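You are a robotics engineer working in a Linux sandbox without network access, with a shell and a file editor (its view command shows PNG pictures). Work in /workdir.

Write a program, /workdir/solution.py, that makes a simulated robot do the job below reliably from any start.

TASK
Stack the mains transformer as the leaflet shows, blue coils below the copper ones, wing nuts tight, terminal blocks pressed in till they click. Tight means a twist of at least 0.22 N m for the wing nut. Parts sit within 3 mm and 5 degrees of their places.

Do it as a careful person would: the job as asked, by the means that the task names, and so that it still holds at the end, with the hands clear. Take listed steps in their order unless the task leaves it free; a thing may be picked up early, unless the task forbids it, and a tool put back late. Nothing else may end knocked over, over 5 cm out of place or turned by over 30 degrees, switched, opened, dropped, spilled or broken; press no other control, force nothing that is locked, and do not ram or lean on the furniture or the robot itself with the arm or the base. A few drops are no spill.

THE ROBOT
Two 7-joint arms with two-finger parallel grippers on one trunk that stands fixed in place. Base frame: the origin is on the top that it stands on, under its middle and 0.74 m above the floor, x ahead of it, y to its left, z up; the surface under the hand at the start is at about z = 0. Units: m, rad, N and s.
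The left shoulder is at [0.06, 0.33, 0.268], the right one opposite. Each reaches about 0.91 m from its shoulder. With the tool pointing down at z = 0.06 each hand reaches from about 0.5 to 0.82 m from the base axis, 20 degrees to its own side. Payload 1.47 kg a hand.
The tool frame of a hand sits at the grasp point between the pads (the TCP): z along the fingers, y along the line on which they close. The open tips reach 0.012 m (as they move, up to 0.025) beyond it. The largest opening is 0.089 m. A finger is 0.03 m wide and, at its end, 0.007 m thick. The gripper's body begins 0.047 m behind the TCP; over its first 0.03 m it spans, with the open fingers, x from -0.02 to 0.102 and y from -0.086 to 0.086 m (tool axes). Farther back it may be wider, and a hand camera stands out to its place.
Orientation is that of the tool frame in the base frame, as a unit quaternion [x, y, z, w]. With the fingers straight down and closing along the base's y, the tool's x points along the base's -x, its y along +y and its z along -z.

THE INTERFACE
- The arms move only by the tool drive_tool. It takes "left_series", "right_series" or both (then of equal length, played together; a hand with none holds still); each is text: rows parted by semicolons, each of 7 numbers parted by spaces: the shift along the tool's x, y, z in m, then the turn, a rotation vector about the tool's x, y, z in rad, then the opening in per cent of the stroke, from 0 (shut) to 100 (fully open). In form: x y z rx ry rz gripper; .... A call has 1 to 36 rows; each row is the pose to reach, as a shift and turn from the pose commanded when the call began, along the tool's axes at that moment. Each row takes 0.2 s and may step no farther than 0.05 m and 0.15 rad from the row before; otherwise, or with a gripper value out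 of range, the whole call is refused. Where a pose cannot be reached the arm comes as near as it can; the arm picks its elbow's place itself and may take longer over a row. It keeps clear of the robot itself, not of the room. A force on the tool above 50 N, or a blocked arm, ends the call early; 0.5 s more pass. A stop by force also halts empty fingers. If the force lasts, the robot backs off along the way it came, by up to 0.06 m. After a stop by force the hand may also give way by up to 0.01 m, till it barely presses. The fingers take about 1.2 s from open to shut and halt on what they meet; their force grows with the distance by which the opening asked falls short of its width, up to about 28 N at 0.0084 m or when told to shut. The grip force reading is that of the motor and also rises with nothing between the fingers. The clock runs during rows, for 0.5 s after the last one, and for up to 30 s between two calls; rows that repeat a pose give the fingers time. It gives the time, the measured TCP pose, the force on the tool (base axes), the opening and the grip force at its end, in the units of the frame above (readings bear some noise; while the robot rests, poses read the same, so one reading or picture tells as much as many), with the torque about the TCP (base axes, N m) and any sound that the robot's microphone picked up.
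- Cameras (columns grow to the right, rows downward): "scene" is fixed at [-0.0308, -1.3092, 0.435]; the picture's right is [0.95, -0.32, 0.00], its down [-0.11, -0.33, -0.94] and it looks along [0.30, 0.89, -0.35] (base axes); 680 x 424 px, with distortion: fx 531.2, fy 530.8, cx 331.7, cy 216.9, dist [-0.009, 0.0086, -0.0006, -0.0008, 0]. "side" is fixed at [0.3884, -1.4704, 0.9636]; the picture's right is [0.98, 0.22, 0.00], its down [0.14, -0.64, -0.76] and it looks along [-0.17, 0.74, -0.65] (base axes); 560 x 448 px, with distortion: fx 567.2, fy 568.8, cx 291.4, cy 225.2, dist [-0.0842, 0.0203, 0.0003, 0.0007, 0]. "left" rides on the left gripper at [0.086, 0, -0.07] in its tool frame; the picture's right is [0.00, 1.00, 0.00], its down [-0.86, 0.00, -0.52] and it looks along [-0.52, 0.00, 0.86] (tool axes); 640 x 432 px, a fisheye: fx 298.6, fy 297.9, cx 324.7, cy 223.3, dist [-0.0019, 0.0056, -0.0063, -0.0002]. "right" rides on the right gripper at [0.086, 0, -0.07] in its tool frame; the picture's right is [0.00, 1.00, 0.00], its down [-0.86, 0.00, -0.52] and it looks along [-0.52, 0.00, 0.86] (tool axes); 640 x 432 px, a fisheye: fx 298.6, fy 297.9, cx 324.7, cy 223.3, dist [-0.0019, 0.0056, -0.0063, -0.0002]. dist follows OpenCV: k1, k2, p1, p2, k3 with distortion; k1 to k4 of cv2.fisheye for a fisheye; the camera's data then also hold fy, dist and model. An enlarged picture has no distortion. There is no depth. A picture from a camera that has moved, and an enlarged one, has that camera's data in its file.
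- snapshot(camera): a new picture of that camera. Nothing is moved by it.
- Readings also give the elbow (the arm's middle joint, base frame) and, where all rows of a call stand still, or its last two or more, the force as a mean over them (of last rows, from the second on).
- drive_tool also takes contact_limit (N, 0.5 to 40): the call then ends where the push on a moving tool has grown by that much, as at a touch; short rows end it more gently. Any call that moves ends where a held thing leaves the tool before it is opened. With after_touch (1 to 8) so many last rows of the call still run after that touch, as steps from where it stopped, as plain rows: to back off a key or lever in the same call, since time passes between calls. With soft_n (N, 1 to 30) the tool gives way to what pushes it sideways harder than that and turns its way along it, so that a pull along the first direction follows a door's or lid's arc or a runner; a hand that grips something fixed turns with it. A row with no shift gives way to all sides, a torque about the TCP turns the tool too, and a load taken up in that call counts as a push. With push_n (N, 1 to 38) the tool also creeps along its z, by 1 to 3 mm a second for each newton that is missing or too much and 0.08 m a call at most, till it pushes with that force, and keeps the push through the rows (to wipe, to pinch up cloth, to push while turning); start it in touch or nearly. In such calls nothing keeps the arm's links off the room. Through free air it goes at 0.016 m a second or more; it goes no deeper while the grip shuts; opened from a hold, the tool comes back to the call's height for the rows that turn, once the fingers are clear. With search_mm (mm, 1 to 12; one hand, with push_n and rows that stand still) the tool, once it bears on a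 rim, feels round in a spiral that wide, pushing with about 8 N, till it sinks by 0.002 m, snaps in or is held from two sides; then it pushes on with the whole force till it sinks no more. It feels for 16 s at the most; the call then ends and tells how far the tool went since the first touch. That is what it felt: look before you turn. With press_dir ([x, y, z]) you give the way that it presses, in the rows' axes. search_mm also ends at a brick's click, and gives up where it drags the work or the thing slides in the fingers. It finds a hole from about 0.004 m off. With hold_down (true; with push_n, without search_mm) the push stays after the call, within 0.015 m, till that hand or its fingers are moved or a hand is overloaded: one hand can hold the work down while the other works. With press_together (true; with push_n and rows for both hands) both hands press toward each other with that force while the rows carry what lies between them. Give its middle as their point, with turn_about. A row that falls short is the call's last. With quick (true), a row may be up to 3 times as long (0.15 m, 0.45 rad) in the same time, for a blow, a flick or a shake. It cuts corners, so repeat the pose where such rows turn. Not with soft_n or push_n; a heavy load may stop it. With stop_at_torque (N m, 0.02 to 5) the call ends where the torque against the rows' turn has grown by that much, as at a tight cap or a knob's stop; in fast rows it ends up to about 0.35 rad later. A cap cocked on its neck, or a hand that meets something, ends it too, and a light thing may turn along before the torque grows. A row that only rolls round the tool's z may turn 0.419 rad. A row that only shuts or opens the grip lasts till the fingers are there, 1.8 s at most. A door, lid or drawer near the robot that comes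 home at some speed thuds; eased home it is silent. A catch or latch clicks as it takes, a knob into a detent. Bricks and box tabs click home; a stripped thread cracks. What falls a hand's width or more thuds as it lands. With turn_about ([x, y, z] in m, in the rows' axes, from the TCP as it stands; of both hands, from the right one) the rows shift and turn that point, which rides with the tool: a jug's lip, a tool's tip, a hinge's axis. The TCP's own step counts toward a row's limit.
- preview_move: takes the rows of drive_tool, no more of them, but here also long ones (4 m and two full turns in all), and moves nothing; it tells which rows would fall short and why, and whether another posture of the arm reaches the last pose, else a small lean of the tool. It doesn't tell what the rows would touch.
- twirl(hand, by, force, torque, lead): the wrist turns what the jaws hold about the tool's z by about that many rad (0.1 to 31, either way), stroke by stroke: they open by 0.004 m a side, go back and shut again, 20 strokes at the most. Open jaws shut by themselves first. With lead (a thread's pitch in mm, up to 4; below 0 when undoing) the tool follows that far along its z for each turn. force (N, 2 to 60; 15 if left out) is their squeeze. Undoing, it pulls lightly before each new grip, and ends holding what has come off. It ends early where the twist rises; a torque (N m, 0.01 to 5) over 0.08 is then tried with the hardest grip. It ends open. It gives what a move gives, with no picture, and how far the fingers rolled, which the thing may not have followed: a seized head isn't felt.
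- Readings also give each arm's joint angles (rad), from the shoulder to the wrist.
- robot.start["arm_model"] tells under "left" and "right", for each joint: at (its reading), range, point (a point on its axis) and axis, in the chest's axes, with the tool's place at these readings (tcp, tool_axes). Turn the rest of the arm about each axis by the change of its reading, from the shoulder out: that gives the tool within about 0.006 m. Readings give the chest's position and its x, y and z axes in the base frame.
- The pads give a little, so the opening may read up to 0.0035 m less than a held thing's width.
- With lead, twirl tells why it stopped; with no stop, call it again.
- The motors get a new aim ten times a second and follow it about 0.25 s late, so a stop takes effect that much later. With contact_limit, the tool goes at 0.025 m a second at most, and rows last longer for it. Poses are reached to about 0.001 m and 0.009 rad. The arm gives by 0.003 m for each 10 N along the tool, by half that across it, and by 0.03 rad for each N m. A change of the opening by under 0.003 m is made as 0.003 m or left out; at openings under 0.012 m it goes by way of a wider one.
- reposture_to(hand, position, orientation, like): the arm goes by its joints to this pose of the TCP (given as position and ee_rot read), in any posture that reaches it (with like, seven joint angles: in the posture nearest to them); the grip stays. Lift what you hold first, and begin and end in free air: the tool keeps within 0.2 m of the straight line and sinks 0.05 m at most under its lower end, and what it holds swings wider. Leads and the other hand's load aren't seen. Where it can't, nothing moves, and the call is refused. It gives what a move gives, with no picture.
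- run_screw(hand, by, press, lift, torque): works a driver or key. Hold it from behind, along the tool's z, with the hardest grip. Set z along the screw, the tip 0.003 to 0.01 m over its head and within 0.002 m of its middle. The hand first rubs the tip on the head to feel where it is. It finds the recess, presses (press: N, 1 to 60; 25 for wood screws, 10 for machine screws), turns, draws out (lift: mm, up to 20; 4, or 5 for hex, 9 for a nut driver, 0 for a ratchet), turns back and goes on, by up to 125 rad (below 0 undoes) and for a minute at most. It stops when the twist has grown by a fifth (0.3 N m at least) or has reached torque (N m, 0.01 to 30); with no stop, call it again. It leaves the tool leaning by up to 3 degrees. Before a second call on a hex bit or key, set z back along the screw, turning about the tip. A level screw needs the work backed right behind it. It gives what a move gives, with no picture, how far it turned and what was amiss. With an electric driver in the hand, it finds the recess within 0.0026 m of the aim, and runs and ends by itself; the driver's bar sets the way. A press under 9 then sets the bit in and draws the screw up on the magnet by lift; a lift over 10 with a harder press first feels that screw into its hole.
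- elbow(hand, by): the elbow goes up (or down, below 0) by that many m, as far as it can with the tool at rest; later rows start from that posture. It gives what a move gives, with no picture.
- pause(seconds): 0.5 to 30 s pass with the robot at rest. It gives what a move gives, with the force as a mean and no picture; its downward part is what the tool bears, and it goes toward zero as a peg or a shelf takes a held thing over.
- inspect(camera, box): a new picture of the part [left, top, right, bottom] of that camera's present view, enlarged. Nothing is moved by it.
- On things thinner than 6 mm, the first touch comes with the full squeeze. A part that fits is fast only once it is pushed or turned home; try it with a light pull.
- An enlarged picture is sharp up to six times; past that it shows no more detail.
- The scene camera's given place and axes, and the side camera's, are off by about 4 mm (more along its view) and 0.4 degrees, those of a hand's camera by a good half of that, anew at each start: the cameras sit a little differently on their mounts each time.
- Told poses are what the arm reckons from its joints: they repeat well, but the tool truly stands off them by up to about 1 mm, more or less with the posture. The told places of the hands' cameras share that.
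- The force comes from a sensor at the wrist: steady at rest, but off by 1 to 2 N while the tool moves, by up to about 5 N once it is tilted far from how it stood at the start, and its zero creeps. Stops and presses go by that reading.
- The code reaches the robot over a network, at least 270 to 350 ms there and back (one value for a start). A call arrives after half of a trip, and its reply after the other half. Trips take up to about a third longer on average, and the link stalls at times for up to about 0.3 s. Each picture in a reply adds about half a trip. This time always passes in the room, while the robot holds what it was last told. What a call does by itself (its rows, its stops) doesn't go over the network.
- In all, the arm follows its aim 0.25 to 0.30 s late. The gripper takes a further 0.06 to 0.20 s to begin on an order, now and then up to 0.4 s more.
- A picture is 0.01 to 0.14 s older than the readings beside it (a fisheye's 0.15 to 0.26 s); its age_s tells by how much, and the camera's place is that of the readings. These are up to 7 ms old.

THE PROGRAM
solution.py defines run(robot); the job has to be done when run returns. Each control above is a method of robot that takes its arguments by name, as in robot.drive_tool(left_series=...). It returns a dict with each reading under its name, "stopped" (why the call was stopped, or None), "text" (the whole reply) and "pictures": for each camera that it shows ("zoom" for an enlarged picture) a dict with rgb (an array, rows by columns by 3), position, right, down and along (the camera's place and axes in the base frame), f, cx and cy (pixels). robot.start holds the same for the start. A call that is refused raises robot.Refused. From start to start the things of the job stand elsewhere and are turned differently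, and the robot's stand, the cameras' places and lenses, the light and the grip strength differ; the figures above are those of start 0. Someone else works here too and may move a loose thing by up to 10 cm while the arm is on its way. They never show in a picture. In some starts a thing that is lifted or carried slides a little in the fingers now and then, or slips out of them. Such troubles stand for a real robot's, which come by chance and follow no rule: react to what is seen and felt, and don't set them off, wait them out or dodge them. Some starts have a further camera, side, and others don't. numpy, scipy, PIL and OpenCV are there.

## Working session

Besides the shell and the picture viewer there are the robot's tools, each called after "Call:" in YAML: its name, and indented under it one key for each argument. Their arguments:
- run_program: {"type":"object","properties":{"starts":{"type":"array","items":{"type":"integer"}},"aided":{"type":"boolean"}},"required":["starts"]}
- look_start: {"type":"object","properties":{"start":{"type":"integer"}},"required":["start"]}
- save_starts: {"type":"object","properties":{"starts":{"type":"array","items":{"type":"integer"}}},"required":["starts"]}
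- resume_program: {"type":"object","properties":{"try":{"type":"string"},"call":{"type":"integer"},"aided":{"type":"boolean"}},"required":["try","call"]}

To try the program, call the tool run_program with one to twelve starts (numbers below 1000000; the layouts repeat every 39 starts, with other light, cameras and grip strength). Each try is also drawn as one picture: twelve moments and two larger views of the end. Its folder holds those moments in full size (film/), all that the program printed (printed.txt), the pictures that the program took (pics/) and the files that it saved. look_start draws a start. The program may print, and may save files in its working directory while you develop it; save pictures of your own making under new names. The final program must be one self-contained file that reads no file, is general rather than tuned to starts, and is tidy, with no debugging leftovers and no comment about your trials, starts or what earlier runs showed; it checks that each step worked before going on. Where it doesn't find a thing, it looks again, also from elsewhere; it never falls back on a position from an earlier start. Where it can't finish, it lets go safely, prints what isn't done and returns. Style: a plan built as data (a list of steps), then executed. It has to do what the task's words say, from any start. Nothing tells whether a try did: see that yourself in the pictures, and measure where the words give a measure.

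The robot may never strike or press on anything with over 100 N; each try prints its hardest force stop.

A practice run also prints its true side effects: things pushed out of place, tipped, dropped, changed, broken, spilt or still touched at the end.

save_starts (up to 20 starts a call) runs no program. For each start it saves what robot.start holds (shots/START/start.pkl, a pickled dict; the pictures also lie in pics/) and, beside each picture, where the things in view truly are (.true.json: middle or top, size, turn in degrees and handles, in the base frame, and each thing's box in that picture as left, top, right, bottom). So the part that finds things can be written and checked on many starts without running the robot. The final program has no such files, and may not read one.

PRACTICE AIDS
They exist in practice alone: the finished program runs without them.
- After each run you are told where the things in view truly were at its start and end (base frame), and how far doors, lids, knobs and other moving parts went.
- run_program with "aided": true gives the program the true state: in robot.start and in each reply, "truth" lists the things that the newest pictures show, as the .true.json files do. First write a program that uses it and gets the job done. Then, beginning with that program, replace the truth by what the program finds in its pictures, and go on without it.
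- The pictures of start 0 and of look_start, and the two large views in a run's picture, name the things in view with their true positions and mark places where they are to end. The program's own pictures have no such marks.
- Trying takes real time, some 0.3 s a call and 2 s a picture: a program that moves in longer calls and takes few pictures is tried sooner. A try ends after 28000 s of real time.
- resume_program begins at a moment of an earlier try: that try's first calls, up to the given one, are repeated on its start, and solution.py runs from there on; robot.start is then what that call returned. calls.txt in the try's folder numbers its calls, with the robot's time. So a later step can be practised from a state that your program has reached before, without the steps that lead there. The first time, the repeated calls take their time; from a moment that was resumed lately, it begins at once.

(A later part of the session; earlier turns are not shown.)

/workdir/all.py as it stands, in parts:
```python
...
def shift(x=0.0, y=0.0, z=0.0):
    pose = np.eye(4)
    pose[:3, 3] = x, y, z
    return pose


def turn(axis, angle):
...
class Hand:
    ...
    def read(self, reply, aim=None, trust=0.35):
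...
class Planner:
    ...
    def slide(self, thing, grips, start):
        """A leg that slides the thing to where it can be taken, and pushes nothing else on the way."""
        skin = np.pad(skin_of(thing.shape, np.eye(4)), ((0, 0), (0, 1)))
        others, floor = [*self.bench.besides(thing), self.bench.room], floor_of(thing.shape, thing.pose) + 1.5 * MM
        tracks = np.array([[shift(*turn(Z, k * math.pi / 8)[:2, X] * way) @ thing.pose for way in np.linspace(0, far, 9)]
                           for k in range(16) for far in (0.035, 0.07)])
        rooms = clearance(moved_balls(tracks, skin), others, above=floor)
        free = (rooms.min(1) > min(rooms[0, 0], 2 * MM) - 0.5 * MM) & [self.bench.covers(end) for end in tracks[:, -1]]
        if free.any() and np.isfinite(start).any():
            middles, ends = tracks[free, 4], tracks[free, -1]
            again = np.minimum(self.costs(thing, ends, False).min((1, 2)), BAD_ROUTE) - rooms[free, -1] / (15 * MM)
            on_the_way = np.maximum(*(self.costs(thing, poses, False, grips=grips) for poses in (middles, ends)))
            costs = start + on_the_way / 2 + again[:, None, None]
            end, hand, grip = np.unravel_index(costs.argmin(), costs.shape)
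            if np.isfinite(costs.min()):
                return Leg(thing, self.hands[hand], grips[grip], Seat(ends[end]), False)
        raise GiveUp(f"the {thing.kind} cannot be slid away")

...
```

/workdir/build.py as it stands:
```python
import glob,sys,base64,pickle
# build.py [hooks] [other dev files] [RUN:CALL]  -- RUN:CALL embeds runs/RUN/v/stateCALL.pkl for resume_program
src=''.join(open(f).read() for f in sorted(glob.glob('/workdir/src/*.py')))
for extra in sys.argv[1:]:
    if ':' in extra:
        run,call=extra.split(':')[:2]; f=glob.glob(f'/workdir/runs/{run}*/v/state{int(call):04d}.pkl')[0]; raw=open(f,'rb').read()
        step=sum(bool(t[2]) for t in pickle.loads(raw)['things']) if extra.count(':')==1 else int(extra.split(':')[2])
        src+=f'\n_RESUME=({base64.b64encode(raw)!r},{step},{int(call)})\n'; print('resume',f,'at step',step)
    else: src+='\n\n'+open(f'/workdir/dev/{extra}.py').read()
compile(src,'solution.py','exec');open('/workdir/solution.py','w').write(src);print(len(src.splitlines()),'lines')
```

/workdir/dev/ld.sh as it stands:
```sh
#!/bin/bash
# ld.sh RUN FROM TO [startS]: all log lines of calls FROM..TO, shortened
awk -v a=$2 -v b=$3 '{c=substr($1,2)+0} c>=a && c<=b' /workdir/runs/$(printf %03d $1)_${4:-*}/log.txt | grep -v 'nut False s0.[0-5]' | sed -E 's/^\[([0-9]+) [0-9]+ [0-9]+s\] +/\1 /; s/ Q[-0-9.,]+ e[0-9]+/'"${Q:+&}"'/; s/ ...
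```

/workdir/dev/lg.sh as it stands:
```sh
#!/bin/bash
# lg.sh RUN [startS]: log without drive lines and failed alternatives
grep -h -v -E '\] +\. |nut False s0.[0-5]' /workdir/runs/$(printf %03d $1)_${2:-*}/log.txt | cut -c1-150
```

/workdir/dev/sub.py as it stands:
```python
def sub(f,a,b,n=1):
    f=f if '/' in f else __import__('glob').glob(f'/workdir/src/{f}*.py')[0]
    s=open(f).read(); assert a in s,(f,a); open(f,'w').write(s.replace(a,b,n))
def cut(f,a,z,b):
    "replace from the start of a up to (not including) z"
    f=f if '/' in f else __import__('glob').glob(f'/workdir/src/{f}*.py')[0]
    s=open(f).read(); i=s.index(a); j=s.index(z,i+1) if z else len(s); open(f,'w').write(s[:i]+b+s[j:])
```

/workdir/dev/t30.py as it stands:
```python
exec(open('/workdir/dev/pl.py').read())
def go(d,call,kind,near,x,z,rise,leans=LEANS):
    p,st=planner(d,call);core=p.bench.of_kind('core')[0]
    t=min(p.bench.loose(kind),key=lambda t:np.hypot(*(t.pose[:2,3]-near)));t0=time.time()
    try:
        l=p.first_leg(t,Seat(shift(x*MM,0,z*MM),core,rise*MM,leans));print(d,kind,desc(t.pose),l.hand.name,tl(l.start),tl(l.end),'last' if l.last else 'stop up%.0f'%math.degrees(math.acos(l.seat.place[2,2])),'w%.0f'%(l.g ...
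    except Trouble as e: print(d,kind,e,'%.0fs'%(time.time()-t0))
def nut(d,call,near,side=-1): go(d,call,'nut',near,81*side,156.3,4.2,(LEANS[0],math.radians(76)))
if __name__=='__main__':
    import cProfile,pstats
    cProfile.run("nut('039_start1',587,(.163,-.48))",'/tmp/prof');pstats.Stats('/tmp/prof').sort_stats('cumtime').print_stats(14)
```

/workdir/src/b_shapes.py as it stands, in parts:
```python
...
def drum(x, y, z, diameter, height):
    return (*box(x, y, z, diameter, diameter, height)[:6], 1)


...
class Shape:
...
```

```bash
cd /workdir && sed -n 150,314p src/d_arm.py; sed -n 274,340p src/g_worker.py
```

```text
    Rows count from the commanded pose, which the robot does not tell and reaches with some
    scatter. It is kept as aim: the sum of the rows, drawn toward the readings.
    """

    def __init__(self, robot, name):
        self.robot, self.name = robot, name
        start = robot.start
        self.arm = Arm(start["arm_model"][name], make_pose(np.transpose(start["chest axes"]), start["chest position"]))
        self.mount_error, self.calibrated = np.eye(4), False
        self.load, self.heard = None, ""
        self.gripped = self.in_hand = np.eye(4)     # the load in the tool frame: as gripped, as last seen
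        self.read(start)
        self.asked, self.empty = self.opening, EMPTY    # the opening asked for, and that under which the load is gone
        self.lens = Picture(start["pictures"][name], self)

    def read(self, reply, aim=None, trust=0.35):
        self.pose = make_pose(Rotation.from_quat(reply[self.name + "_ee_rot"]).as_matrix(),
                              reply[self.name + "_position"])
        self.aim = self.pose if aim is None else aim @ from_twist(trust * to_twist(inverse(aim) @ self.pose))
        self.opening = reply[self.name + "_opening"]
        self.joints = np.array(reply[self.name + "_joint angles"])
        self.force = np.array(reply[self.name + "_ft_force"])
        self.torque = np.array(reply[self.name + "_wrist_torque"])
        self.heard += str(reply.get("heard", ""))
        if self.load:
            self.load.pose = self.pose @ self.in_hand

    @property
    def clicked(self):
        """Whether a push fit has been heard to go home, and not to come out again."""
        return max(self.heard.rfind("snap"), self.heard.rfind("click")) > self.heard.rfind("pop")

    def series(self, poses):
        share = float(np.clip(100 * self.asked / STROKE, 0, 100))
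        rows = np.array([to_twist(inverse(self.aim) @ pose) for pose in poses])
        for before, row in zip(rows, rows[1:]):
            if np.linalg.norm(row[3:] - before[3:]) > math.pi:
                row[3:] -= 2 * math.pi * unit(row[3:])
        return {self.name + "_series": ";".join(" ".join(f"{v:.5f}" for v in (*row, share)) for row in rows)}

    def drive(self, rows, trust=0.35, **options):
        """Plays the poses as rows, and tells why the robot stopped early, if it did."""
        reply = self.robot.drive_tool(**self.series(rows), **options)
        short = any("out of reach" in key for key in reply)
        self.read(reply, None if short or reply["stopped"] or "push_n" in options else rows[-1], trust)
        self.check_load(reply)
        if short:
            raise OutOfReach(f"the {self.name} arm fell short")
        return reply["stopped"]

    def check_load(self, reply):
        if self.load and self.opening < self.empty:
            raise Lost(f"the {self.load.kind} slipped from the fingers")
        if self.load and "left the tool" in str(reply["stopped"]):
            for _ in range(2):
                self.set_fingers(self.asked)
            raise Blocked(f"the {self.load.kind} has shifted in the fingers")

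    def reposture(self, pose):
        """Goes by the joints to a plain posture at the pose, and tells whether the robot would."""
        try:
            reply = self.robot.reposture_to(hand=self.name, position=pose[:3, 3].tolist(),
                                            orientation=Rotation.from_matrix(pose[:3, :3]).as_quat().tolist(),
                                            like=self.arm.solve(pose[None])[0][0].tolist())
        except self.robot.Refused:
            return False
        self.read(reply)
        self.check_load(reply)
        return True

    def follow(self, poses):
        """Moves through free air along the poses."""
        rows = [row for a, b in zip([self.aim, *poses], poses) for row in between(a, b)]
        while rows:
            rows = between(self.aim, rows[0])[:-1] + rows + rows[-1:] * (len(rows) < ROWS_A_CALL)
            way = [self.aim, *rows[:ROWS_A_CALL]]
            if self.drive(way[1:], 0.35 if len(rows) < 5 else 0.8):
                reached = np.argmin([np.linalg.norm(row - self.pose) for row in way])
                self.drive(between(self.aim, way[max(reached - 2, 0)]))
                raise Blocked(f"the {self.name} arm met something on its way")
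            rows = rows[ROWS_A_CALL:]

    def lower(self, pose, limit, step, way=UP):
        """Comes straight down to the pose until the push grows by limit; tells how far short of it that was."""
        height = (self.aim - pose)[:3, 3] @ way
        top = raised(pose, height, way)
        rows = between(self.aim, top, 1 * MM, 0.02) + between(top, pose, max(step, height / 24))
        stopped = self.drive(rows[-ROWS_A_CALL:], 0.1, contact_limit=limit)
        if "blocked" in str(stopped):
            self.follow([raised(self.aim, 15 * MM, way)])
            raise Blocked(f"the {self.name} arm met something on its way down")
        short = (self.pose - pose)[:3, 3] @ way
        if stopped and gap_between(self.pose, raised(pose, short, way)) < 1.5 * MM:
            self.aim = raised(pose, short, way)
        return short

    def sink(self, pose, limit, step):
        """Lowers again after each touch, for as long as that gains ground."""
        before, short = np.inf, self.lower(pose, limit, step)
        while 1.5 * MM < short < before - 0.6 * MM:
            before, short = short, self.lower(pose, limit, step)
        return short

    def rise(self, height):
        self.follow([raised(self.aim, height)])

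    def lift_elbow(self, drift=0.7):
        """Long moves let the elbow drift to one side, where it hangs low and the joints soon reach their stops."""
        if abs(self.joints[2]) > drift:
            with contextlib.suppress(self.robot.Refused):
                self.read(self.robot.elbow(hand=self.name, by=0.2), self.aim, 0.0)

    def roll(self, axis, angle, step, descent=0.0, **options):
        """Turns clockwise about the upright through the point axis, sinking by descent."""
        shares = np.linspace(0, 1, 1 + min(math.ceil(abs(angle) / step), ROWS_A_CALL))[1:]
        return self.drive([shift(*axis[:2], -descent * share) @ turn(Z, -angle * share) @ shift(*-axis[:2]) @ self.aim
                           for share in shares], **options)

    def arc_to(self, end, bulge):
        """Poses that swing the wrist round the arm's base. For a wide turn the tool hangs straight
        on the way, since turning it while it leans can wind the wrist up against its stops."""
        ends = np.array([tool_pose(pose[:3, 3], heading_of(pose), lean_of(pose)) for pose in (self.pose, end)])
        first, last = polar(ends @ shift(z=-WRIST), self.arm.base)
        first[2], last[2] = ends[:, 2, 3]
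        if abs(first[3]) > 2 and first[3] * self.arm.hand_side * self.joints[6] < 0:
            first[3] -= math.copysign(2 * math.pi, first[3])
        corners = np.array([first[3:], (first[3], 0), (last[3], 0), last[3:]])
        corners = corners if abs(last - first)[3] > 0.7 else corners[[0, -1]]
        turned = np.cumsum(np.r_[0, abs(np.diff(corners, axis=0)).max(1) + 1e-6])
        change = abs(last - first)
        shares = np.linspace(0, 1, 2 + int(max(change[0] / 0.03, change[1] * max(first[0], last[0]) / 0.03,
                                               turned[-1] / 0.12)))
        places = first + shares[:, None] * (last - first)
        places[:, 0] += bulge * np.sin(math.pi * shares) ** 0.5
        places[:, 3:] = np.transpose([np.interp(shares * turned[-1], turned, column) for column in corners.T])
        poses = np.array([from_polar(place, self.arm.base) for place in places]) @ shift(z=WRIST)
        poses[:, 2, 3] = places[:, 2]
        return np.array([poses[0], *(pose for pair in zip(poses, poses[1:]) for pose in between(*pair, 0.032))])

    def would_reach(self, poses):
        poses = poses[::-1][::1 + len(poses) // ROWS_A_CALL][::-1]
        return "fall short" not in self.robot.preview_move(**self.series(poses))["text"]

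    def set_fingers(self, opening):
        self.asked = min(opening, STROKE)
        self.drive([self.aim] * 2, 0.0)

    def snapshot(self):
        return Picture(self.robot.snapshot(camera=self.name)["pictures"][self.name], self)

    def zoom(self, point, size):
        """An enlarged picture that spans size at the point."""
        point = to_world(self.lens.tool @ inverse(self.pose), point)
        height, width = self.lens.image.shape[:2]
        half = int(np.clip(size / 2 / self.lens.pixel_size(point), 45, 170))
        column, row = np.clip(self.lens.project(point), half, (width - half, height - half)).astype(int).tolist()
        box_asked = [column - half, row - half, column + half, row + half]
        return Picture(self.robot.inspect(camera=self.name, box=box_asked)["pictures"]["zoom"], self)

    def balls(self):
        """Balls round the hand and what it carries, in the tool frame."""
        own = hand_balls(max(self.opening, self.asked))
        return np.vstack([own, moved_balls(self.in_hand, load_balls(self.load.shape))]) if self.load else own


        if hand.opening < hand.empty or abs(hand.opening - width + 1 * MM) > 2.5 * MM and not leg.grip.rough:
            hand.set_fingers(width + 2 * FINGER_ROOM)
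            hand.follow([raised(grasp, LOOK_HEIGHT, way)])
            raise Trouble(f"the fingers did not close on the {thing.kind}")
        hand.load, leg.taken_at, hand.in_hand = thing, thing.pose, inverse(hand.pose) @ thing.pose
        hand.in_hand = make_pose(inverse(leg.grip.tool)[:3, :3], hand.in_hand[:3, 3])
        hand.in_hand[1, 3] = inverse(leg.grip.tool)[1, 3]
        hand.gripped = hand.in_hand

    def drag(self, leg):
        """Bears on the part with the shut finger tips and slides it along."""
        hand, thing, touch, way = leg.hand, leg.thing, leg.start, (leg.end - leg.start)[:3, 3]
        depth = min(np.ptp(skin_of(thing.shape, thing.pose)[:, Z]) - 1 * MM, 12 * MM)
        hand.asked = 0
        self.travel(hand, raised(touch, LOOK_HEIGHT / 2), [touch, leg.end])
        self.planner.failed.append((hand, touch))
        hand.follow([raised(touch, 10 * MM)])
        if hand.lower(raised(touch, -depth), 2, 1 * MM) > 0.7 * MM:
            hand.drive(between(hand.aim, shift(*way) @ hand.aim, 3 * MM), push_n=4,
                       press_dir=(-hand.aim[2, :3]).tolist())
            thing.pose = shift(*(hand.pose - touch)[:2, 3]) @ thing.pose
        hand.rise(LOOK_HEIGHT / 2)

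    def viewpoint(self, leg, side):
        """A tool pose above the seat, to one side and drawn back, from which the camera sees the holder."""
        seat, hand, poses = leg.seat, leg.hand, []
        height = max(seat.rise + LOOK_HEIGHT / 2, STUD_TOP * MM + 0.03 - seat.place[2, 3])
        above = raised(leg.end, max(height * (seat.holder.kind != "board"), 0.045))
        ahead, across = unit(np.cross(above[:3, Y], -UP)), above[:3, Y]
        for tool in (above @ turn(Y, -share * lean_of(above)) for share in (0, 0.35, 0.7, 1)):
            back = 0.03 + 0.11 * max(math.sin(lean_of(tool)), 0) ** 2
            poses += [shift(*(side * share * SIDE_STEP * across - (back - less) * ahead)) @ tool
                      for less in (0, 0.03, -0.03, 0.06) for share in (1, 0.5)]
        foot = seat.place[:3, 3] * (1, 1, 0)
        eye = hand.lens.told_mount[:3, 3]
        in_sight = ~hidden_by(hand_solids(STROKE)[:1], eye, np.array([to_local(pose, foot) for pose in poses]), -8 * MM)
        return poses[np.argmax(self.planner.are_free(hand, np.array(poses)) * (1 + in_sight))]

    @staticmethod
    def seat_picture(leg):
        return leg.hand.zoom(leg.seat.place[:3, 3] + leg.seat.rise / 2 * UP, max(0.16, 2.4 * leg.thing.shape.radius))

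    def view_holder(self, leg):
        """Measures what the part goes onto from both sides, in the posture in which it will be put there."""
        leg.views = []
        if leg.seat.holder:
            for side in (1, -1):
                with contextlib.suppress(OutOfReach):
                    self.travel(leg.hand, self.viewpoint(leg, side))
                    leg.views.append(self.seat_picture(leg))
            if not leg.views:
                raise OutOfReach(f"the {leg.hand.name} arm finds no way to the {leg.seat.holder.kind}")
            self.measure_holder(leg.seat.holder, leg.views)

    def align(self, leg):
        """Brings the load just above its seat, and measures both once more."""
        hand, seat, holder = leg.hand, leg.seat, leg.seat.holder
        for _ in range(3):
            tool = seat.place @ inverse(hand.in_hand)
            height = seat.rise + HOVER * (1 if holder else 3)
            self.travel(hand, raised(tool, height), [raised(tool, seat.rise / 2), tool])
            expected = inverse(seat.place) @ hand.load.pose
            if not self.measure_load(hand) and holder:
                raise Trouble(f"the {hand.load.kind} is not seen in the fingers")
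            if holder:
                picture, others = self.seat_picture(leg), self.bench.besides(holder)
                if len(picture.visible_edges(holder.shape, holder.pose, others)) > 40 and (
```

```bash
cd /workdir && cat dev/anyleg.py; grep -n "parked arm" src/*.py; sed -n 25,75p src/e_bench.py; grep -h -E "LEG|TROUBLE|LOCATE" runs/044_start22/log.txt | awk '{c=substr($1,2)+0} c>=600 && c<=905' | cut -c1-170
```

```text
exec(open('/workdir/dev/t30.py').read().split("if __name__")[0])
def any_(d,call,kind,near):
    p,st=planner(d,call); p.bench.area[0]=-.17
    n=len([t for t in p.bench.fitted if t.kind==kind]); f=[s for name,s in PLAN if name==kind][n]
    seat=Seat(shift(f.x*MM,0,f.z*MM),p.bench.of_kind(f.holder)[0],f.rise*MM,f.leans)
    t=min(p.bench.loose(kind),key=lambda t:np.hypot(*(t.pose[:2,3]-near[:2])))
    if len(near)>2: t.pose=shift(*near[:2],t.pose[2,3])@turn(Z,math.radians(near[2]))
    t0=time.time()
    try:
        l=p.first_leg(t,seat);print(d,kind,desc(t.pose),l.hand.name,tl(l.start),tl(l.end),'last' if l.last else 'stop','w%.0f'%(l.grip.width*1e3),'rough'*l.grip.rough,'%.1f'%l.grip.cost,'%.0fs'%(time.time()-t0),flush=True)
    except Trouble as e: print(d,kind,e,'%.0fs'%(time.time()-t0))
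if __name__=='__main__':
  any_('044_start22',776,'terminal',(.09,-.24))
  any_('044_start22',854,'terminal',(.09,-.24))
  any_('044_start20',253,'copper coil',(-.089,-.145,160))
  any_('044_start62',610,'nut',(.2,-.37))
  any_('044_start62',625,'nut',(.2,-.37))
  any_('044_start24',493,'nut',(.1,-.03))
  any_('044_start24',688,'nut',(.5,-.26))
  any_('044_start24',849,'nut',(.11,-.14))
src/b_shapes.py:204:    "parked arm": Shape([drum(0, 0, 200, 150, 60), drum(0, 0, 440, 230, 440)]),
src/e_bench.py:50:        return self.besides(*left_out) + [self.room, Thing("parked arm", shift(hand.arm.base[0], -hand.arm.base[1]))]
    return kept


class Bench:
    """The things that have been found, and where."""

    def __init__(self):
        self.things = [Thing("robot", np.eye(4))]
        self.fitted = {}        # the parts that are in place, with their seats
        self.room = Thing("room", np.eye(4))
        self.area = np.array([-0.17, -1.05, 0.7, 0.7])

    def of_kind(self, kind):
        return [thing for thing in self.things if thing.kind == kind]

    def loose(self, kind):
        return [thing for thing in self.of_kind(kind) if thing not in self.fitted]

    def besides(self, *left_out):
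        return [thing for thing in self.things if thing not in left_out]

    def covers(self, pose):
        return (pose[:2, 3] > self.area[:2]).all() and (pose[:2, 3] < self.area[2:]).all()

    def obstacles(self, hand, *left_out):
        return self.besides(*left_out) + [self.room, Thing("parked arm", shift(hand.arm.base[0], -hand.arm.base[1]))]

    def floor_under(self, point):
        """The height of the highest low top of a holder under the point."""
        column = np.array([(point[0], point[1], z) for z in np.arange(40, -1, -1) * MM])
        gaps = np.min([distance_to(thing.shape.solids, to_local(thing.pose, column))
                       for thing in self.things if not thing.shape.pinches], 0)
        return float(column[gaps < 0.5 * MM, 2].max(initial=0.0))

    def judged(self, kind, pose, picture):
        pose = refine(SHAPES[kind], pose, [picture], self.things, reach=3 * MM)
        return Thing(kind, pose, support(SHAPES[kind], pose, [picture], self.things))

    def candidates(self, kind, floor, picture):
        """Things of the kind in the picture, laid out on the floor: the bench, their own holder or the board."""
        shape, strip = SHAPES[kind], picture.camera[1, 3] + np.array([-9, -0.22, 9, 0.22])
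        area = overlap(overlap(self.area, picture.footprint()), strip)
        for board in self.of_kind("board") if floor and not shape.holder else []:
            area = overlap(area, square_about(board.pose, board.shape.radius))
        for pose in detect(kind, floor, picture, area, self.things, 8) if min(area[2:] - area[:2]) > 0.02 else []:
            borne = shape.holder or bool(floor) == bool(self.floor_under(pose[:3, 3]))
            if borne and face_colour(shape, pose, picture, self.things) > FOUND_COLOUR / 2:
                thing = self.judged(kind, pose, picture)
                if thing.score > FOUND_SUPPORT and face_colour(shape, thing.pose, picture, self.things) > FOUND_COLOUR:
                    yield thing

[600 1283 1366s] LEG nut (202.7 -337.9 8.0 y7.3 t0.0) right w18 (212.4 -335.1 35.2 h-0 l-30) -> (502.7 -346.2 35.3 h-90 l-30) stop 7.2s
[603 1296 1375s] TROUBLE in take : the nut lies a little differently
[603 1296 1381s] LEG nut (203.7 -336.1 8.0 y6.1 t18.3) right w20 (216.4 -334.7 30.3 h0 l-30) -> (501.4 -349.2 30.4 h-90 l-30) stop 5.5s
[621 1335 1420s] LEG nut (496.6 -340.4 8.0 y-64.0 t18.3) right w39 (491.3 -340.9 27.5 h-154 l0) -> (436.6 -42.0 26.5 h-71 l62) stop 4.9s
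[639 1378 1452s] LEG nut (440.1 -55.0 10.5 y31.1 t0.0) left w39 (440.1 -55.0 34.8 h-59 l-0) -> (335.7 -176.5 180.2 h-58 l-0) last 0.2s
[776 1665 1886s] TROUBLE in first_leg : no hand can take the terminal as it seems to lie
[804 1751 1972s] LOCATE#156 terminal guess (94.3 -242.2 10.3 y-167.6 t0.5) -> (94.5 -241.7 9.0 y12.2 t0.0) slant 0 s0.77 4 views 8s None
[804 1751 1977s] LEG terminal (94.5 -241.7 9.0 y12.2 t0.0) right w24 (114.3 -244.8 34.9 h165 l45) -> (155.6 30.9 35.1 h135 l45) stop 5.0s
[820 1776 2003s] TROUBLE in swing : the right arm finds no way there
[820 1776 2011s] LEG terminal (94.5 -241.7 9.0 y12.2 t0.0) right w30 (100.0 -234.3 40.0 h60 l-30) -> (141.1 -127.2 40.2 h90 l-30) stop 8.5s
[828 1804 2029s] TROUBLE in deliver : the terminal slipped from the fingers
[854 1870 2103s] LOCATE#166 terminal guess (84.6 -251.8 11.0 y-165.1 t0.3) -> (84.5 -251.6 9.0 y15.0 t0.0) slant 0 s0.77 4 views 13s None
[854 1870 2106s] TROUBLE in first_leg : no hand can take the terminal as it seems to lie
[879 1948 2183s] LOCATE#168 terminal guess (85.4 -252.1 9.9 y-164.6 t0.0) -> (85.2 -251.8 9.0 y15.1 t0.0) slant 0 s0.72 4 views 8s None
[879 1948 2186s] TROUBLE in first_leg : no hand can take the terminal as it seems to lie
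[903 2022 2251s] LOCATE#170 terminal guess (85.1 -252.3 9.3 y14.9 t1.0) -> (85.2 -251.6 9.0 y14.8 t0.0) slant 0 s0.77 4 views 8s None
[903 2022 2253s] TROUBLE in first_leg : no hand can take the terminal as it seems to lie
```

```bash
cd /workdir && python3 - <<'E'
exec(open('/workdir/dev/sub.py').read())
sub('b','"parked arm": Shape([drum(0, 0, 200, 150, 60), drum(0, 0, 440, 230, 440)]),','"parked arm": Shape([drum(0, 0, 200, 150, 60), drum(0, 0, 440, 180, 440)]),')
sub('f','''        tracks = np.array([[shift(*turn(Z, k * math.pi / 8)[:2, X] * way) @ thing.pose for way in np.linspace(0, far, 9)]
                           for k in range(16) for far in (0.035, 0.07)])
''','''        ways = [turn(Z, k * math.pi / 8)[:2, X] * far for k in range(16) for far in (0.035, 0.07)]
        tracks = np.array([[shift(*share * way) @ thing.pose for share in np.linspace(0, 1, 9)] for way in ways])
''')
E
python3 build.py && timeout 500 python3 dev/anyleg.py
```

```text
2499 lines
044_start22 terminal 92.5 -242.3 9.0 yaw 12.7 left (89.3 -228.1 30.7 h103 l-30) (387.3 71.0 30.7 h-60 l-30) stop w28  1.8 5s
044_start22 terminal 84.5 -251.6 9.0 yaw 15.0 left (79.6 -233.5 30.9 h105 l-30) (440.0 -77.7 30.9 h90 l-30) stop w28  2.0 5s
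044_start20 copper coil -89.0 -145.0 14.0 yaw 160.0 right (-92.3 -143.8 26.9 h-20 l15) (327.5 -25.4 100.6 h81 l15) last w50  0.6 0s
044_start62 nut 209.5 -372.6 8.0 yaw -113.4 right (211.6 -373.7 45.1 h-15 l-30) (276.3 -400.5 45.1 h-15 l-30) stop w0 rough 0.0 19s
044_start62 nut 204.4 -368.7 8.0 yaw -120.8 right (206.3 -370.2 45.0 h-15 l-30) (270.9 -397.0 45.0 h-15 l-30) stop w0 rough 0.0 5s
044_start24 nut 98.1 -25.9 8.0 yaw -176.5 right (109.1 -26.0 29.2 h0 l-15) (274.6 42.0 29.2 h120 l-15) stop w22 rough 2.7 5s
044_start24 nut 499.8 -264.1 8.0 yaw 67.5 right (496.6 -262.8 40.6 h-0 l0) (523.4 -327.5 40.6 h-0 l0) stop w0 rough 0.0 9s
044_start24 nut 114.8 -141.9 8.0 yaw -86.0 left (118.3 -141.7 40.6 h-75 l-0) (183.0 -114.9 40.6 h-75 l-0) stop w0 rough 0.0 13s
```

```bash
cd /workdir && cat dev/few.py; python3 build.py hooks 044_start22:776
```

```text
LEGS_A_PART=6
resume /workdir/runs/044_start22/v/state0776.pkl at step 16
2622 lines
```

Call:
resume_program:
  try: "044_start22"
  call: 776

```text
start 22: the program ran to its end; ended at 2424 s after 288 calls; force stops 0; side effects: none; picture: runs/045_start22/film.png
truly, at the start (base frame, m): transformer core middle [0.332, -0.096, 0.075], turned -88.0 degrees; iron yoke middle [0.467, -0.096, 0.012], turned 60.0 degrees; clamp bar middle [0.229, -0.069, 0.016], turned -75.0 degrees; fibre spacer middle [0.186, 0.219, 0.02], turned -68.0 degrees; primary coil middle [0.38, 0.266, 0.014], turned -81.0 degrees; fibre spacer middle [0.218, 0.141, 0.02], turned -68.0 degrees; secondary coil middle [0.529, -0.418, 0.014], turned 27.0 degrees; stud sleeve middle [0.385, -0.24, 0.057], turned -90.0 degrees; steel washer middle [0.255, -0.24, 0.02], turned -90.0 degrees; fibre spacer middle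 [0.264, 0.25, 0.02], turned -68.0 degrees; primary coil middle [0.46, 0.04, 0.014], turned 131.0 degrees; fibre spacer middle [0.296, 0.173, 0.02], turned -68.0 degrees; secondary coil middle [0.506, -0.319, 0.014], turned -142.0 degrees; stud sleeve middle [0.385, -0.36, 0.057], turned -90.0 degrees; steel washer middle [0.255, -0.36, 0.02], turned -90.0 degrees; wing nut middle [0.141, -0.046, 0.008], turned -170.0 degrees
truly, at the end (base frame, m): transformer core middle [0.332, -0.096, 0.075], turned -88.0 degrees; iron yoke middle [0.333, -0.095, 0.115], turned 92.0 degrees; clamp bar middle [0.332, -0.096, 0.131], turned -88.0 degrees; fibre spacer middle [0.331, -0.058, 0.071], turned -178.0 degrees; primary coil middle [0.333, -0.134, 0.054], turned -178.0 degrees; fibre spacer middle [0.331, -0.057, 0.037], turned -88.0 degrees; secondary coil middle [0.334, -0.133, 0.088], turned 92.0 degrees; stud sleeve middle [0.33, -0.015, 0.081], turned -62.0 degrees; steel washer middle [0.33, -0.015, 0.137], turned -149.0 degrees; fibre spacer middle [0.333, -0.134, 0.071], turned -88.0 degrees; primary coil middle [0.332, -0.058, 0.054], turned -178.0 degrees; fibre spacer middle [0.334, -0.134, 0.037], turned -178.0 degrees; secondary coil middle [0.332, -0.058, 0.088], turned -178.0 degrees; stud sleeve middle [0.335, -0.177, 0.081], turned -58.0 degrees; steel washer middle [0.335, -0.176, 0.137], turned -36.0 degrees; wing nut middle [0.329, -0.015, 0.149], turned 171.0 degrees
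resumed with ['arm_model', 'chest axes', 'chest position', 'clock', 'pictures', 'stopped', 'text'] []
the left arm finds no way there; trying again
the left arm finds no way there; trying again
the right arm finds no way there; trying again
the terminal lies a little differently; trying again
```

```bash
cd /workdir && bash dev/lg.sh 45 | cut -c1-170 | head -70
```

```text
[778 0 893s]  > tighten
[785 1692 901s]   measure#1 nut True s1.01 (329.3 -15.4 147.3 y174.1 t0.1) moved [-0.18 -0.03  0.02] 1.0deg
[791 1701 911s]   measure#2 nut True s0.98 (328.9 -15.2 148.4 y170.5 t0.1) moved [-0.43  0.13  1.11] 0.4deg
[792 1703 912s]  > tighten
[796 1715 916s]   measure#3 nut True s1.09 (336.0 -177.1 151.4 y-7.3 t0.5) moved [-0.17 -0.75  1.63] 1.4deg
[802 1725 932s]   measure#5 nut True s0.90 (333.8 -175.5 150.7 y104.3 t0.5) moved [-2.18  1.6  -0.68] 0.5deg
[814 1742 963s]   measure#6 nut True s1.05 (335.7 -176.7 150.2 y1.7 t0.2) moved [ 0.27 -0.18 -0.5 ] 0.4deg
[815 1744 969s] LEG terminal (92.5 -242.3 9.0 y12.7 t0.0) left w28 (89.3 -228.1 30.7 h103 l-30) -> (387.3 71.0 30.7 h-60 l-30) stop 4.7s
[818 1755 973s]   preview: left hand would fall short: row 28 (row  ... left hand would fall short: row 28 (row 28: the arm would meet the other arm; 
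[819 1755 974s]   preview: left hand would fall short: row 28, 29 ( ... left hand would fall short: row 28, 29 (row 28: the arm would meet the other a
[819 1755 974s]  > straighten
[826 1770 978s]   preview: left hand would fall short: row 10, 11,  ... t: row 10, 11, 12, 13, 14, 15, 16, 17, 18, 19 (row 10: the arm would meet the 
[826 1770 978s] TROUBLE in swing : the left arm finds no way there
[826 1770 994s] LEG terminal (92.5 -242.3 9.0 y12.7 t0.0) left w0 (91.8 -243.0 47.2 h60 l-30) -> (156.5 -216.2 47.2 h60 l-30) stop 15.3s
[826 1770 994s]  > drag
[827 1770 998s]   preview: left hand would fall short: row 25, 26 ( ... left hand would fall short: row 25, 26 (row 25: the arm would meet the other a
[827 1770 998s]  > straighten
[832 1798 1002s]   preview: left hand would fall short: row 11, 12,  ... short: row 11, 12, 13, 14, 15, 16, 17, 18, 19 (row 11: the arm would meet the
[832 1798 1002s] TROUBLE in swing : the left arm finds no way there
[832 1798 1016s] LEG terminal (92.5 -242.3 9.0 y12.7 t0.0) right w0 (98.8 -242.0 46.5 h180 l45) -> (98.8 -207.0 46.5 h180 l45) stop 13.6s
[832 1798 1016s]  > drag
[836 1821 1024s]   preview: right hand would fall short: row 30, 31  ... right hand would fall short: row 30, 31 (row 30: the arm would meet the robot
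[837 1821 1025s]   preview: right hand would fall short: row 30 (row ... right hand would fall short: row 30 (row 30: the arm would meet the robot's b
[838 1821 1026s]   preview: right hand would fall short: row 29, 30  ... right hand would fall short: row 29, 30 (row 29: the arm would meet the robot
[838 1821 1026s]  > straighten
[844 1835 1031s]   preview: right hand would fall short: row 17 (row ... right hand would fall short: row 17 (row 17: the arm would meet the robot's b
[844 1835 1031s] TROUBLE in swing : the right arm finds no way there
[844 1835 1044s] LEG terminal (92.5 -242.3 9.0 y12.7 t0.0) left w0 (99.2 -230.3 43.9 h-120 l60) -> (125.9 -165.6 43.9 h-120 l60) stop 13.7s
[844 1835 1044s]  > drag
[855 1887 1063s]  > seek
[859 1896 1068s]   preview: left hand would fall short: row 5, 6, 7, ...  row 5, 6, 7, 8, 9, 10, 11, 12, 13, 14, 15, 16 (row 5: the arm would meet the
[859 1896 1068s]  > straighten
[864 1905 1071s]   preview: left hand would fall short: row 5, 6, 7, ... t hand would fall short: row 5, 6, 7, 8, 9, 10 (row 5: the arm would meet the
[864 1905 1071s] TROUBLE in swing : the left arm finds no way there
[880 1949 1087s] SEARCH#7 terminal [ 118.1  -180.49    9.  ] 4 views
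[880 1949 1107s]   GUESSES ['119 -181 11 s0.78']
[884 1978 1115s]   preview: left hand would fall short: row 22 (row  ... r arm; short by 0.008 m and 0.017 rad; no clear posture reaches the last pose
[884 1978 1115s]  > straighten
[891 1991 1119s]   preview: left hand would fall short: row 7, 8, 9, ... r arm; short by 0.014 m and 0.035 rad; no clear posture reaches the last pose
[891 1991 1119s] TROUBLE in swing : the left arm finds no way there
[907 2033 1144s] LOCATE#8 terminal guess (118.7 -181.3 11.5 y12.1 t1.4) -> (119.0 -181.5 9.2 y12.6 t0.0) slant 0 s0.71 4 views 9s None
[907 2033 1147s] LEG terminal (119.0 -181.5 9.2 y12.6 t0.0) left w28 (119.0 -181.9 29.1 h103 l-15) -> (440.0 -76.9 29.0 h90 l-15) stop 3.5s
[916 2077 1160s]   measure#9 terminal True s0.99 (119.6 -180.1 9.1 y12.3 t0.0) moved [ 0.65  1.36 -0.01] 0.3deg
[916 2077 1160s]   measure#10 terminal False s0.45 (119.0 -181.5 8.2 y12.6 t0.0) moved [0. 0. 0.] 0.0deg
[916 2077 1160s]   measure#11 terminal False s0.32 (119.0 -181.5 9.2 y12.6 t0.0) moved [0. 0. 0.] 0.0deg
[916 2077 1160s]   measure#12 terminal False s0.55 (119.0 -181.5 9.2 y12.6 t0.0) moved [0. 0. 0.] 0.0deg
[916 2077 1160s]   measure#13 terminal False s0.60 (119.0 -181.5 9.2 y-167.4 t0.0) moved [0. 0. 0.] 0.0deg
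[916 2077 1161s]   measure#14 terminal True s0.63 (119.8 -181.0 9.2 y-167.8 t0.0) moved [ 0.81  0.53 -0.  ] 0.4deg
[916 2077 1161s]   measure#15 terminal True s0.79 (119.6 -180.1 9.1 y-167.7 t0.0) moved [ 0.65  1.36 -0.01] 0.3deg
[916 2077 1161s]   measure#16 terminal False s0.33 (119.0 -181.5 8.2 y-167.4 t0.0) moved [0. 0. 0.] 0.0deg
[921 2090 1165s]  > put
[925 2104 1173s]   LOAD#17 terminal held s0.87 [-0.33 -0.22 -0.23] [-0.06  0.23  0.01]
[932 2116 1178s]   measure#18 terminal True s1.01 (439.8 -76.7 9.0 y-0.0 t0.0) moved [-0.2  -0.24 -0.01] 0.0deg
[932 2116 1178s]   measure#19 terminal False s0.49 (440.0 -76.5 8.0 y0.0 t0.0) moved [0. 0. 0.] 0.0deg
[932 2116 1178s]   measure#20 terminal False s0.29 (440.0 -76.5 9.0 y0.0 t0.0) moved [0. 0. 0.] 0.0deg
[932 2116 1178s]   measure#21 terminal True s0.60 (439.8 -77.3 9.0 y-0.4 t0.0) moved [-0.23 -0.8  -0.  ] 0.4deg
[932 2116 1178s]   measure#22 terminal True s0.60 (439.8 -76.6 9.0 y179.8 t0.0) moved [-0.22 -0.1  -0.01] 0.2deg
[932 2116 1178s]   measure#23 terminal True s0.72 (439.8 -77.3 9.0 y179.5 t0.0) moved [-0.23 -0.8  -0.  ] 0.5deg
[932 2116 1178s]   measure#24 terminal True s0.82 (439.8 -76.7 9.0 y179.9 t0.0) moved [-0.2  -0.23 -0.01] 0.1deg
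[932 2116 1178s]   measure#25 terminal False s0.37 (440.0 -76.5 8.0 y180.0 t0.0) moved [0. 0. 0.] 0.0deg
[932 2116 1180s] LEG terminal (439.8 -76.7 9.0 y-0.0 t0.0) right w28 (439.8 -57.7 27.2 h-90 l60) -> (302.3 -300.0 37.1 h0 l-30) stop 1.1s
[942 2141 1189s]   measure#26 board True s0.98 (319.4 -299.6 0.4 y-89.7 t0.3) moved [0.27 0.33 0.35] 0.3deg
[946 2152 1193s]   measure#27 terminal True s0.75 (439.2 -77.5 9.0 y-0.7 t0.0) moved [-0.58 -0.82  0.  ] 0.6deg
[946 2152 1193s]   measure#28 terminal False s0.31 (439.8 -76.7 8.0 y-0.0 t0.0) moved [0. 0. 0.] 0.0deg
[946 2152 1193s]   measure#29 terminal False s0.42 (439.8 -76.7 9.0 y-0.0 t0.0) moved [0. 0. 0.] 0.0deg
[946 2152 1193s]   measure#30 terminal True s0.65 (439.3 -77.3 9.0 y0.1 t0.0) moved [-0.49 -0.63  0.  ] 0.1deg
[946 2152 1193s]   measure#31 terminal True s0.63 (439.3 -77.6 9.0 y-179.2 t0.0) moved [-0.53 -0.9   0.  ] 0.9deg
[946 2152 1193s]   measure#32 terminal True s0.65 (439.3 -77.4 9.0 y-180.0 t0.0) moved [-0.51 -0.69  0.  ] 0.1deg
[946 2152 1194s]   measure#33 terminal True s0.64 (439.2 -77.6 9.0 y179.4 t0.0) moved [-0.58 -0.9   0.  ] 0.6deg
[946 2152 1194s]   measure#34 terminal False s0.36 (439.8 -76.7 8.0 y180.0 t0.0) moved [0. 0. 0.] 0.0deg
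```

View /workdir/runs/045_start22/film.png

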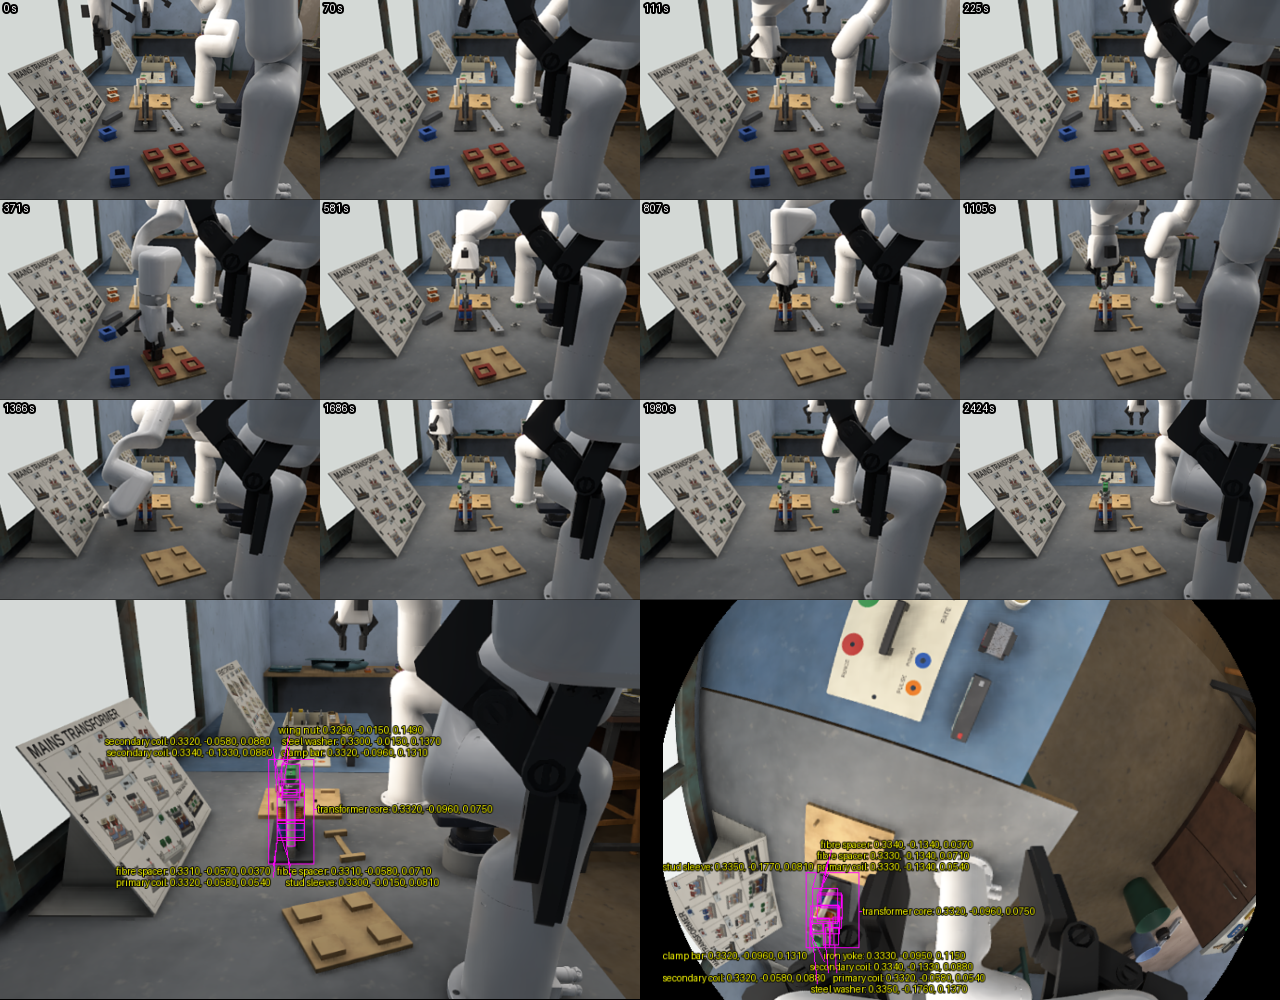

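```bash
cd /workdir && W=170 bash dev/ld.sh 44 735 776 start22 | tail -52; echo ----; W=170 bash dev/ld.sh 45 792 815; echo; W=170 bash dev/ld.sh 45 845 856
```

```text
735 . l 2  (334.5 -176.5 178.1 h-136 l0) op 47.5 g0 F [0.1, -0.2, -0.8] Tz 0.01  
736 . l 2  (334.5 -176.5 178.1 h-136 l0) op 47.5 g0 F [0.1, -0.3, -0.9] Tz 0.01  
737 . l 8  (335.4 -176.3 177.6 h44 l0) op 47.5 g0 F [0.2, -0.2, -0.7] Tz 0.01  
738 . l 2  (335.3 -176.5 177.5 h44 l0) op 3.6 g22 F [0.8, -1.3, -0.7] Tz 0.03  
739 . l 8 {'stop_at_torque': 0.12} (335.2 -176.6 177.4 h22 l0) op 3.6 g22 F [0.4, -0.3, -0.7] Tz -0.08 stop 3 (left): the torque grew by the amount asked; the commanded p
740 . l 2  (335.2 -176.7 177.4 h18 l0) op 3.6 g21 F [0.0, -0.3, -0.6] Tz 0.18  
741 . l 2  (335.2 -176.7 177.4 h13 l0) op 3.6 g21 F [0.2, -0.1, -0.8] Tz 0.17  
742 . l 2  (335.1 -176.7 177.4 h9 l0) op 3.6 g21 F [-0.3, -0.4, -0.6] Tz 0.18  
743 . l 2  (335.1 -176.7 177.4 h4 l0) op 3.6 g22 F [0.2, -0.5, -0.6] Tz 0.33  
744 . l 2  (335.0 -176.7 177.4 h-0 l0) op 3.6 g21 F [-0.3, -0.1, -0.3] Tz 0.34  
745 . l 2  (335.0 -176.7 177.4 h-5 l0) op 3.6 g22 F [0.0, -0.6, -0.7] Tz 0.45  
746 . l 2  (334.9 -176.7 177.3 h-5 l0) op 47.5 g0 F [0.2, -0.3, -0.7] Tz 0.01  
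747 measure#150 nut True s1.08 (335.5 -176.4 149.0 y-5.2 t0.2) moved [ 0.44 -0.06 -0.57] 0.6deg
748 . l 2  (335.4 -177.3 213.3 h-5 l0) op 47.5 g0 F [0.0, -0.3, -0.7] Tz 0.0  
748 > tighten
750 . l 36  (351.9 590.1 334.2 h53 l-0) op 47.5 g0 F [0.1, -0.2, -0.8] Tz 0.02  
751 . l 11  (183.8 647.0 360.4 h69 l0) op 47.5 g0 F [0.3, -0.4, -0.9] Tz 0.01  
753 . r 36  (444.3 -312.4 273.7 h78 l-0) op 48.0 g0 F [-0.8, -0.3, -0.1] Tz 0.02  
754 . r 25  (329.0 -15.2 213.2 h175 l0) op 48.0 g0 F [-0.7, -0.1, -0.1] Tz 0.01  
755 measure#151 nut True s1.00 (329.8 -15.4 146.6 y-3.6 t0.2) moved [-0.12 -0.28 -3.04] 1.0deg
756 . r 2  (330.1 -15.5 174.7 h175 l0) op 48.0 g0 F [-0.8, -0.2, 0.0] Tz 0.01  
757 . r 1  (330.0 -15.5 174.8 h177 l0) op 48.0 g0 F [-0.8, -0.1, 0.0] Tz 0.01  
758 . r 2  (330.0 -15.1 174.7 h176 l0) op 3.6 g22 F [-0.7, 2.1, 0.0] Tz -0.11  
759 . r 2  (330.0 -15.1 174.7 h173 l0) op 3.6 g22 F [-0.1, -0.1, 0.3] Tz 0.42  
760 . r 2  (329.9 -15.1 175.5 h172 l0) op 48.0 g0 F [-0.9, 0.0, 0.0] Tz 0.01  
761 measure#152 nut True s1.00 (329.5 -15.3 147.3 y173.1 t0.1) moved [-0.37  0.07  0.65] 0.3deg
762 . r 2  (330.4 -15.2 210.4 h172 l0) op 48.0 g0 F [-0.7, -0.1, -0.3] Tz 0.01  
762 > tighten
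764 . r 36  (402.3 -468.1 302.5 h26 l0) op 48.0 g0 F [-0.9, 0.0, -0.1] Tz 0.01  
765 . r 25  (183.9 -647.7 360.7 h-68 l0) op 48.0 g0 F [-0.6, -0.1, -0.1] Tz 0.0  
767 . l 36  (496.3 29.5 248.0 h10 l0) op 47.5 g0 F [0.2, 0.4, -1.6] Tz 0.01  
768 . l 11  (336.2 -176.4 213.7 h-5 l-0) op 47.5 g0 F [0.2, 0.1, -1.0] Tz 0.0  
769 measure#153 nut True s1.10 (335.8 -176.2 150.1 y-4.7 t0.4) moved [0.33 0.29 1.07] 0.6deg
770 . l 2  (336.0 -176.6 178.5 h-5 l0) op 47.5 g0 F [0.3, 0.2, -1.2] Tz 0.01  
771 . l 1  (336.1 -176.7 178.9 h-5 l0) op 47.5 g0 F [0.2, 0.2, -1.2] Tz 0.01  
772 . l 2  (336.1 -176.5 178.7 h-4 l0) op 3.6 g22 F [0.2, 0.8, -1.1] Tz 0.13  
773 . l 2  (336.1 -176.6 178.7 h-8 l0) op 3.6 g22 F [-0.4, 0.4, -0.5] Tz 0.44  
774 . l 2  (335.8 -176.8 178.6 h-9 l0) op 48.5 g0 F [0.2, 0.1, -0.8] Tz 0.01  
775 measure#154 nut True s0.98 (336.2 -176.4 149.8 y-8.7 t0.2) moved [ 0.35 -0.22 -0.29] 0.3deg
776 . l 2  (335.7 -176.9 213.9 h-9 l0) op 48.5 g0 F [0.3, 0.2, -1.1] Tz 0.0  
776 TROUBLE in first_leg : no hand can take the terminal as it seems to lie
776 > seek
----
792 . r 2  (328.7 -15.6 210.3 h169 l-0) op 48.5 g0 F [-0.7, -0.1, -0.1] Tz 0.0  
792 > tighten
794 . r 36  (341.0 -144.0 212.0 h30 l0) op 48.5 g0 F [-0.4, -0.5, -0.1] Tz 0.0  
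795 . r 12  (335.8 -176.2 213.0 h-9 l0) op 48.5 g0 F [-0.7, -0.1, -0.3] Tz 0.0  
796 measure#3 nut True s1.09 (336.0 -177.1 151.4 y-7.3 t0.5) moved [-0.17 -0.75  1.63] 1.4deg
797 . r 2  (335.4 -177.5 179.7 h-9 l0) op 48.5 g0 F [-0.6, -0.1, -0.1] Tz 0.0  
798 . r 1  (335.8 -177.6 179.7 h-7 l0) op 48.5 g0 F [-0.7, 0.0, -0.1] Tz 0.0  
799 . r 2  (335.8 -177.1 179.5 h-8 l0) op 3.6 g22 F [-0.3, 2.8, -0.1] Tz -0.11  
800 . r 10  (334.0 -175.4 179.9 h104 l0) op 3.6 g22 F [-6.8, 6.3, 1.7] Tz -0.03  
801 . r 2  (334.0 -175.6 179.8 h104 l0) op 48.5 g0 F [-0.8, 0.0, -0.1] Tz 0.01  
802 measure#5 nut True s0.90 (333.8 -175.5 150.7 y104.3 t0.5) moved [-2.18  1.6  -0.68] 0.5deg
803 . r 2  (336.1 -177.6 178.5 h104 l0) op 48.5 g0 F [-0.8, 0.0, 0.0] Tz 0.0  
804 . r 1  (336.1 -177.6 178.4 h104 l0) op 48.5 g0 F [-0.6, -0.1, -0.3] Tz 0.0  
805 . r 2  (334.7 -178.0 177.9 h104 l0) op 3.1 g21 F [-4.2, -1.1, 0.6] Tz 0.01  
806 . r 7 {'stop_at_torque': 0.12} (333.2 -177.2 178.0 h28 l-0) op 3.6 g22 F [-1.4, -0.7, 0.0] Tz -0.06 stop 5 (right): the torque grew by the amount asked; the commanded
807 . r 2  (333.2 -177.1 178.0 h24 l0) op 3.6 g22 F [-0.9, -0.3, 0.1] Tz 0.15  
808 . r 2  (333.1 -177.0 177.9 h20 l0) op 3.6 g22 F [-1.0, -0.4, 0.2] Tz 0.15  
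809 . r 2  (333.1 -176.9 177.9 h15 l0) op 3.6 g21 F [-0.7, 0.2, -0.1] Tz 0.18  
810 . r 2  (333.1 -176.8 177.9 h10 l-0) op 3.6 g22 F [-1.0, 0.0, 0.0] Tz 0.22  
811 . r 2  (333.1 -176.7 177.9 h6 l0) op 3.6 g22 F [-0.9, -3.4, 0.8] Tz 0.25  
812 . r 2  (333.3 -176.6 177.9 h1 l-0) op 3.6 g21 F [-0.8, -3.6, 0.8] Tz 0.37  
813 . r 2  (333.3 -176.3 177.7 h1 l0) op 48.0 g0 F [-0.8, 0.0, -0.2] Tz 0.0  
814 measure#6 nut True s1.05 (335.7 -176.7 150.2 y1.7 t0.2) moved [ 0.27 -0.18 -0.5 ] 0.4deg
815 . r 2  (333.2 -176.5 212.6 h1 l0) op 48.0 g0 F [-0.7, -0.1, -0.2] Tz 0.01  
815 LEG terminal (92.5 -242.3 9.0 y12.7 t0.0) left w28 (89.3 -228.1 30.7 h103 l-30) -> (387.3 71.0 30.7 h-60 l-30) stop 4.7s

846 . r 36  (261.0 -600.7 367.1 h-30 l-0) op 0.0 g15 F [-0.6, 0.0, -0.3] Tz 0.01  
847 . r 9  (183.2 -646.3 360.2 h-69 l-0) op 0.0 g15 F [-0.9, -0.1, -0.1] Tz 0.02  
848 . elbow l  {'hand': 'left', 'by': 0.2} (183.4 647.8 360.8 h69 l0) op 0.0 g17 F [-0.1, 0.3, -1.5] Tz 0.01  {'left hand out of reach, approached as far as the arm can':
850 . l 36  (252.2 0.9 137.8 h-93 l37) op 0.0 g18 F [0.6, 0.9, -1.0] Tz -0.06  
851 . l 15  (99.9 -230.6 80.6 h-120 l60) op 0.0 g17 F [0.4, 1.6, -1.7] Tz 0.06  
852 . l 2  (98.8 -230.3 53.6 h-120 l60) op 0.0 g17 F [0.3, 1.7, -1.4] Tz 0.08  
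853 . l 23 {'cl': 2} (98.9 -230.4 43.0 h-120 l60) op 0.0 g18 F [0.2, 1.5, -1.3] Tz 0.1 stop 15 (left)
854 . l 24 {'push_n': 4, 'press_dir': [-0.8660254037844385, -1.2246524792966772e-16, 0.5]} (124.8 -168.5 42.9 h-120 l61) op 0.0 g18 F [-1.0, -0.5, 4.8] Tz 0.05  
855 . l 2  (126.3 -165.6 74.6 h-120 l60) op 0.0 g17 F [0.5, 1.5, -1.8] Tz 0.02  
855 > seek
```

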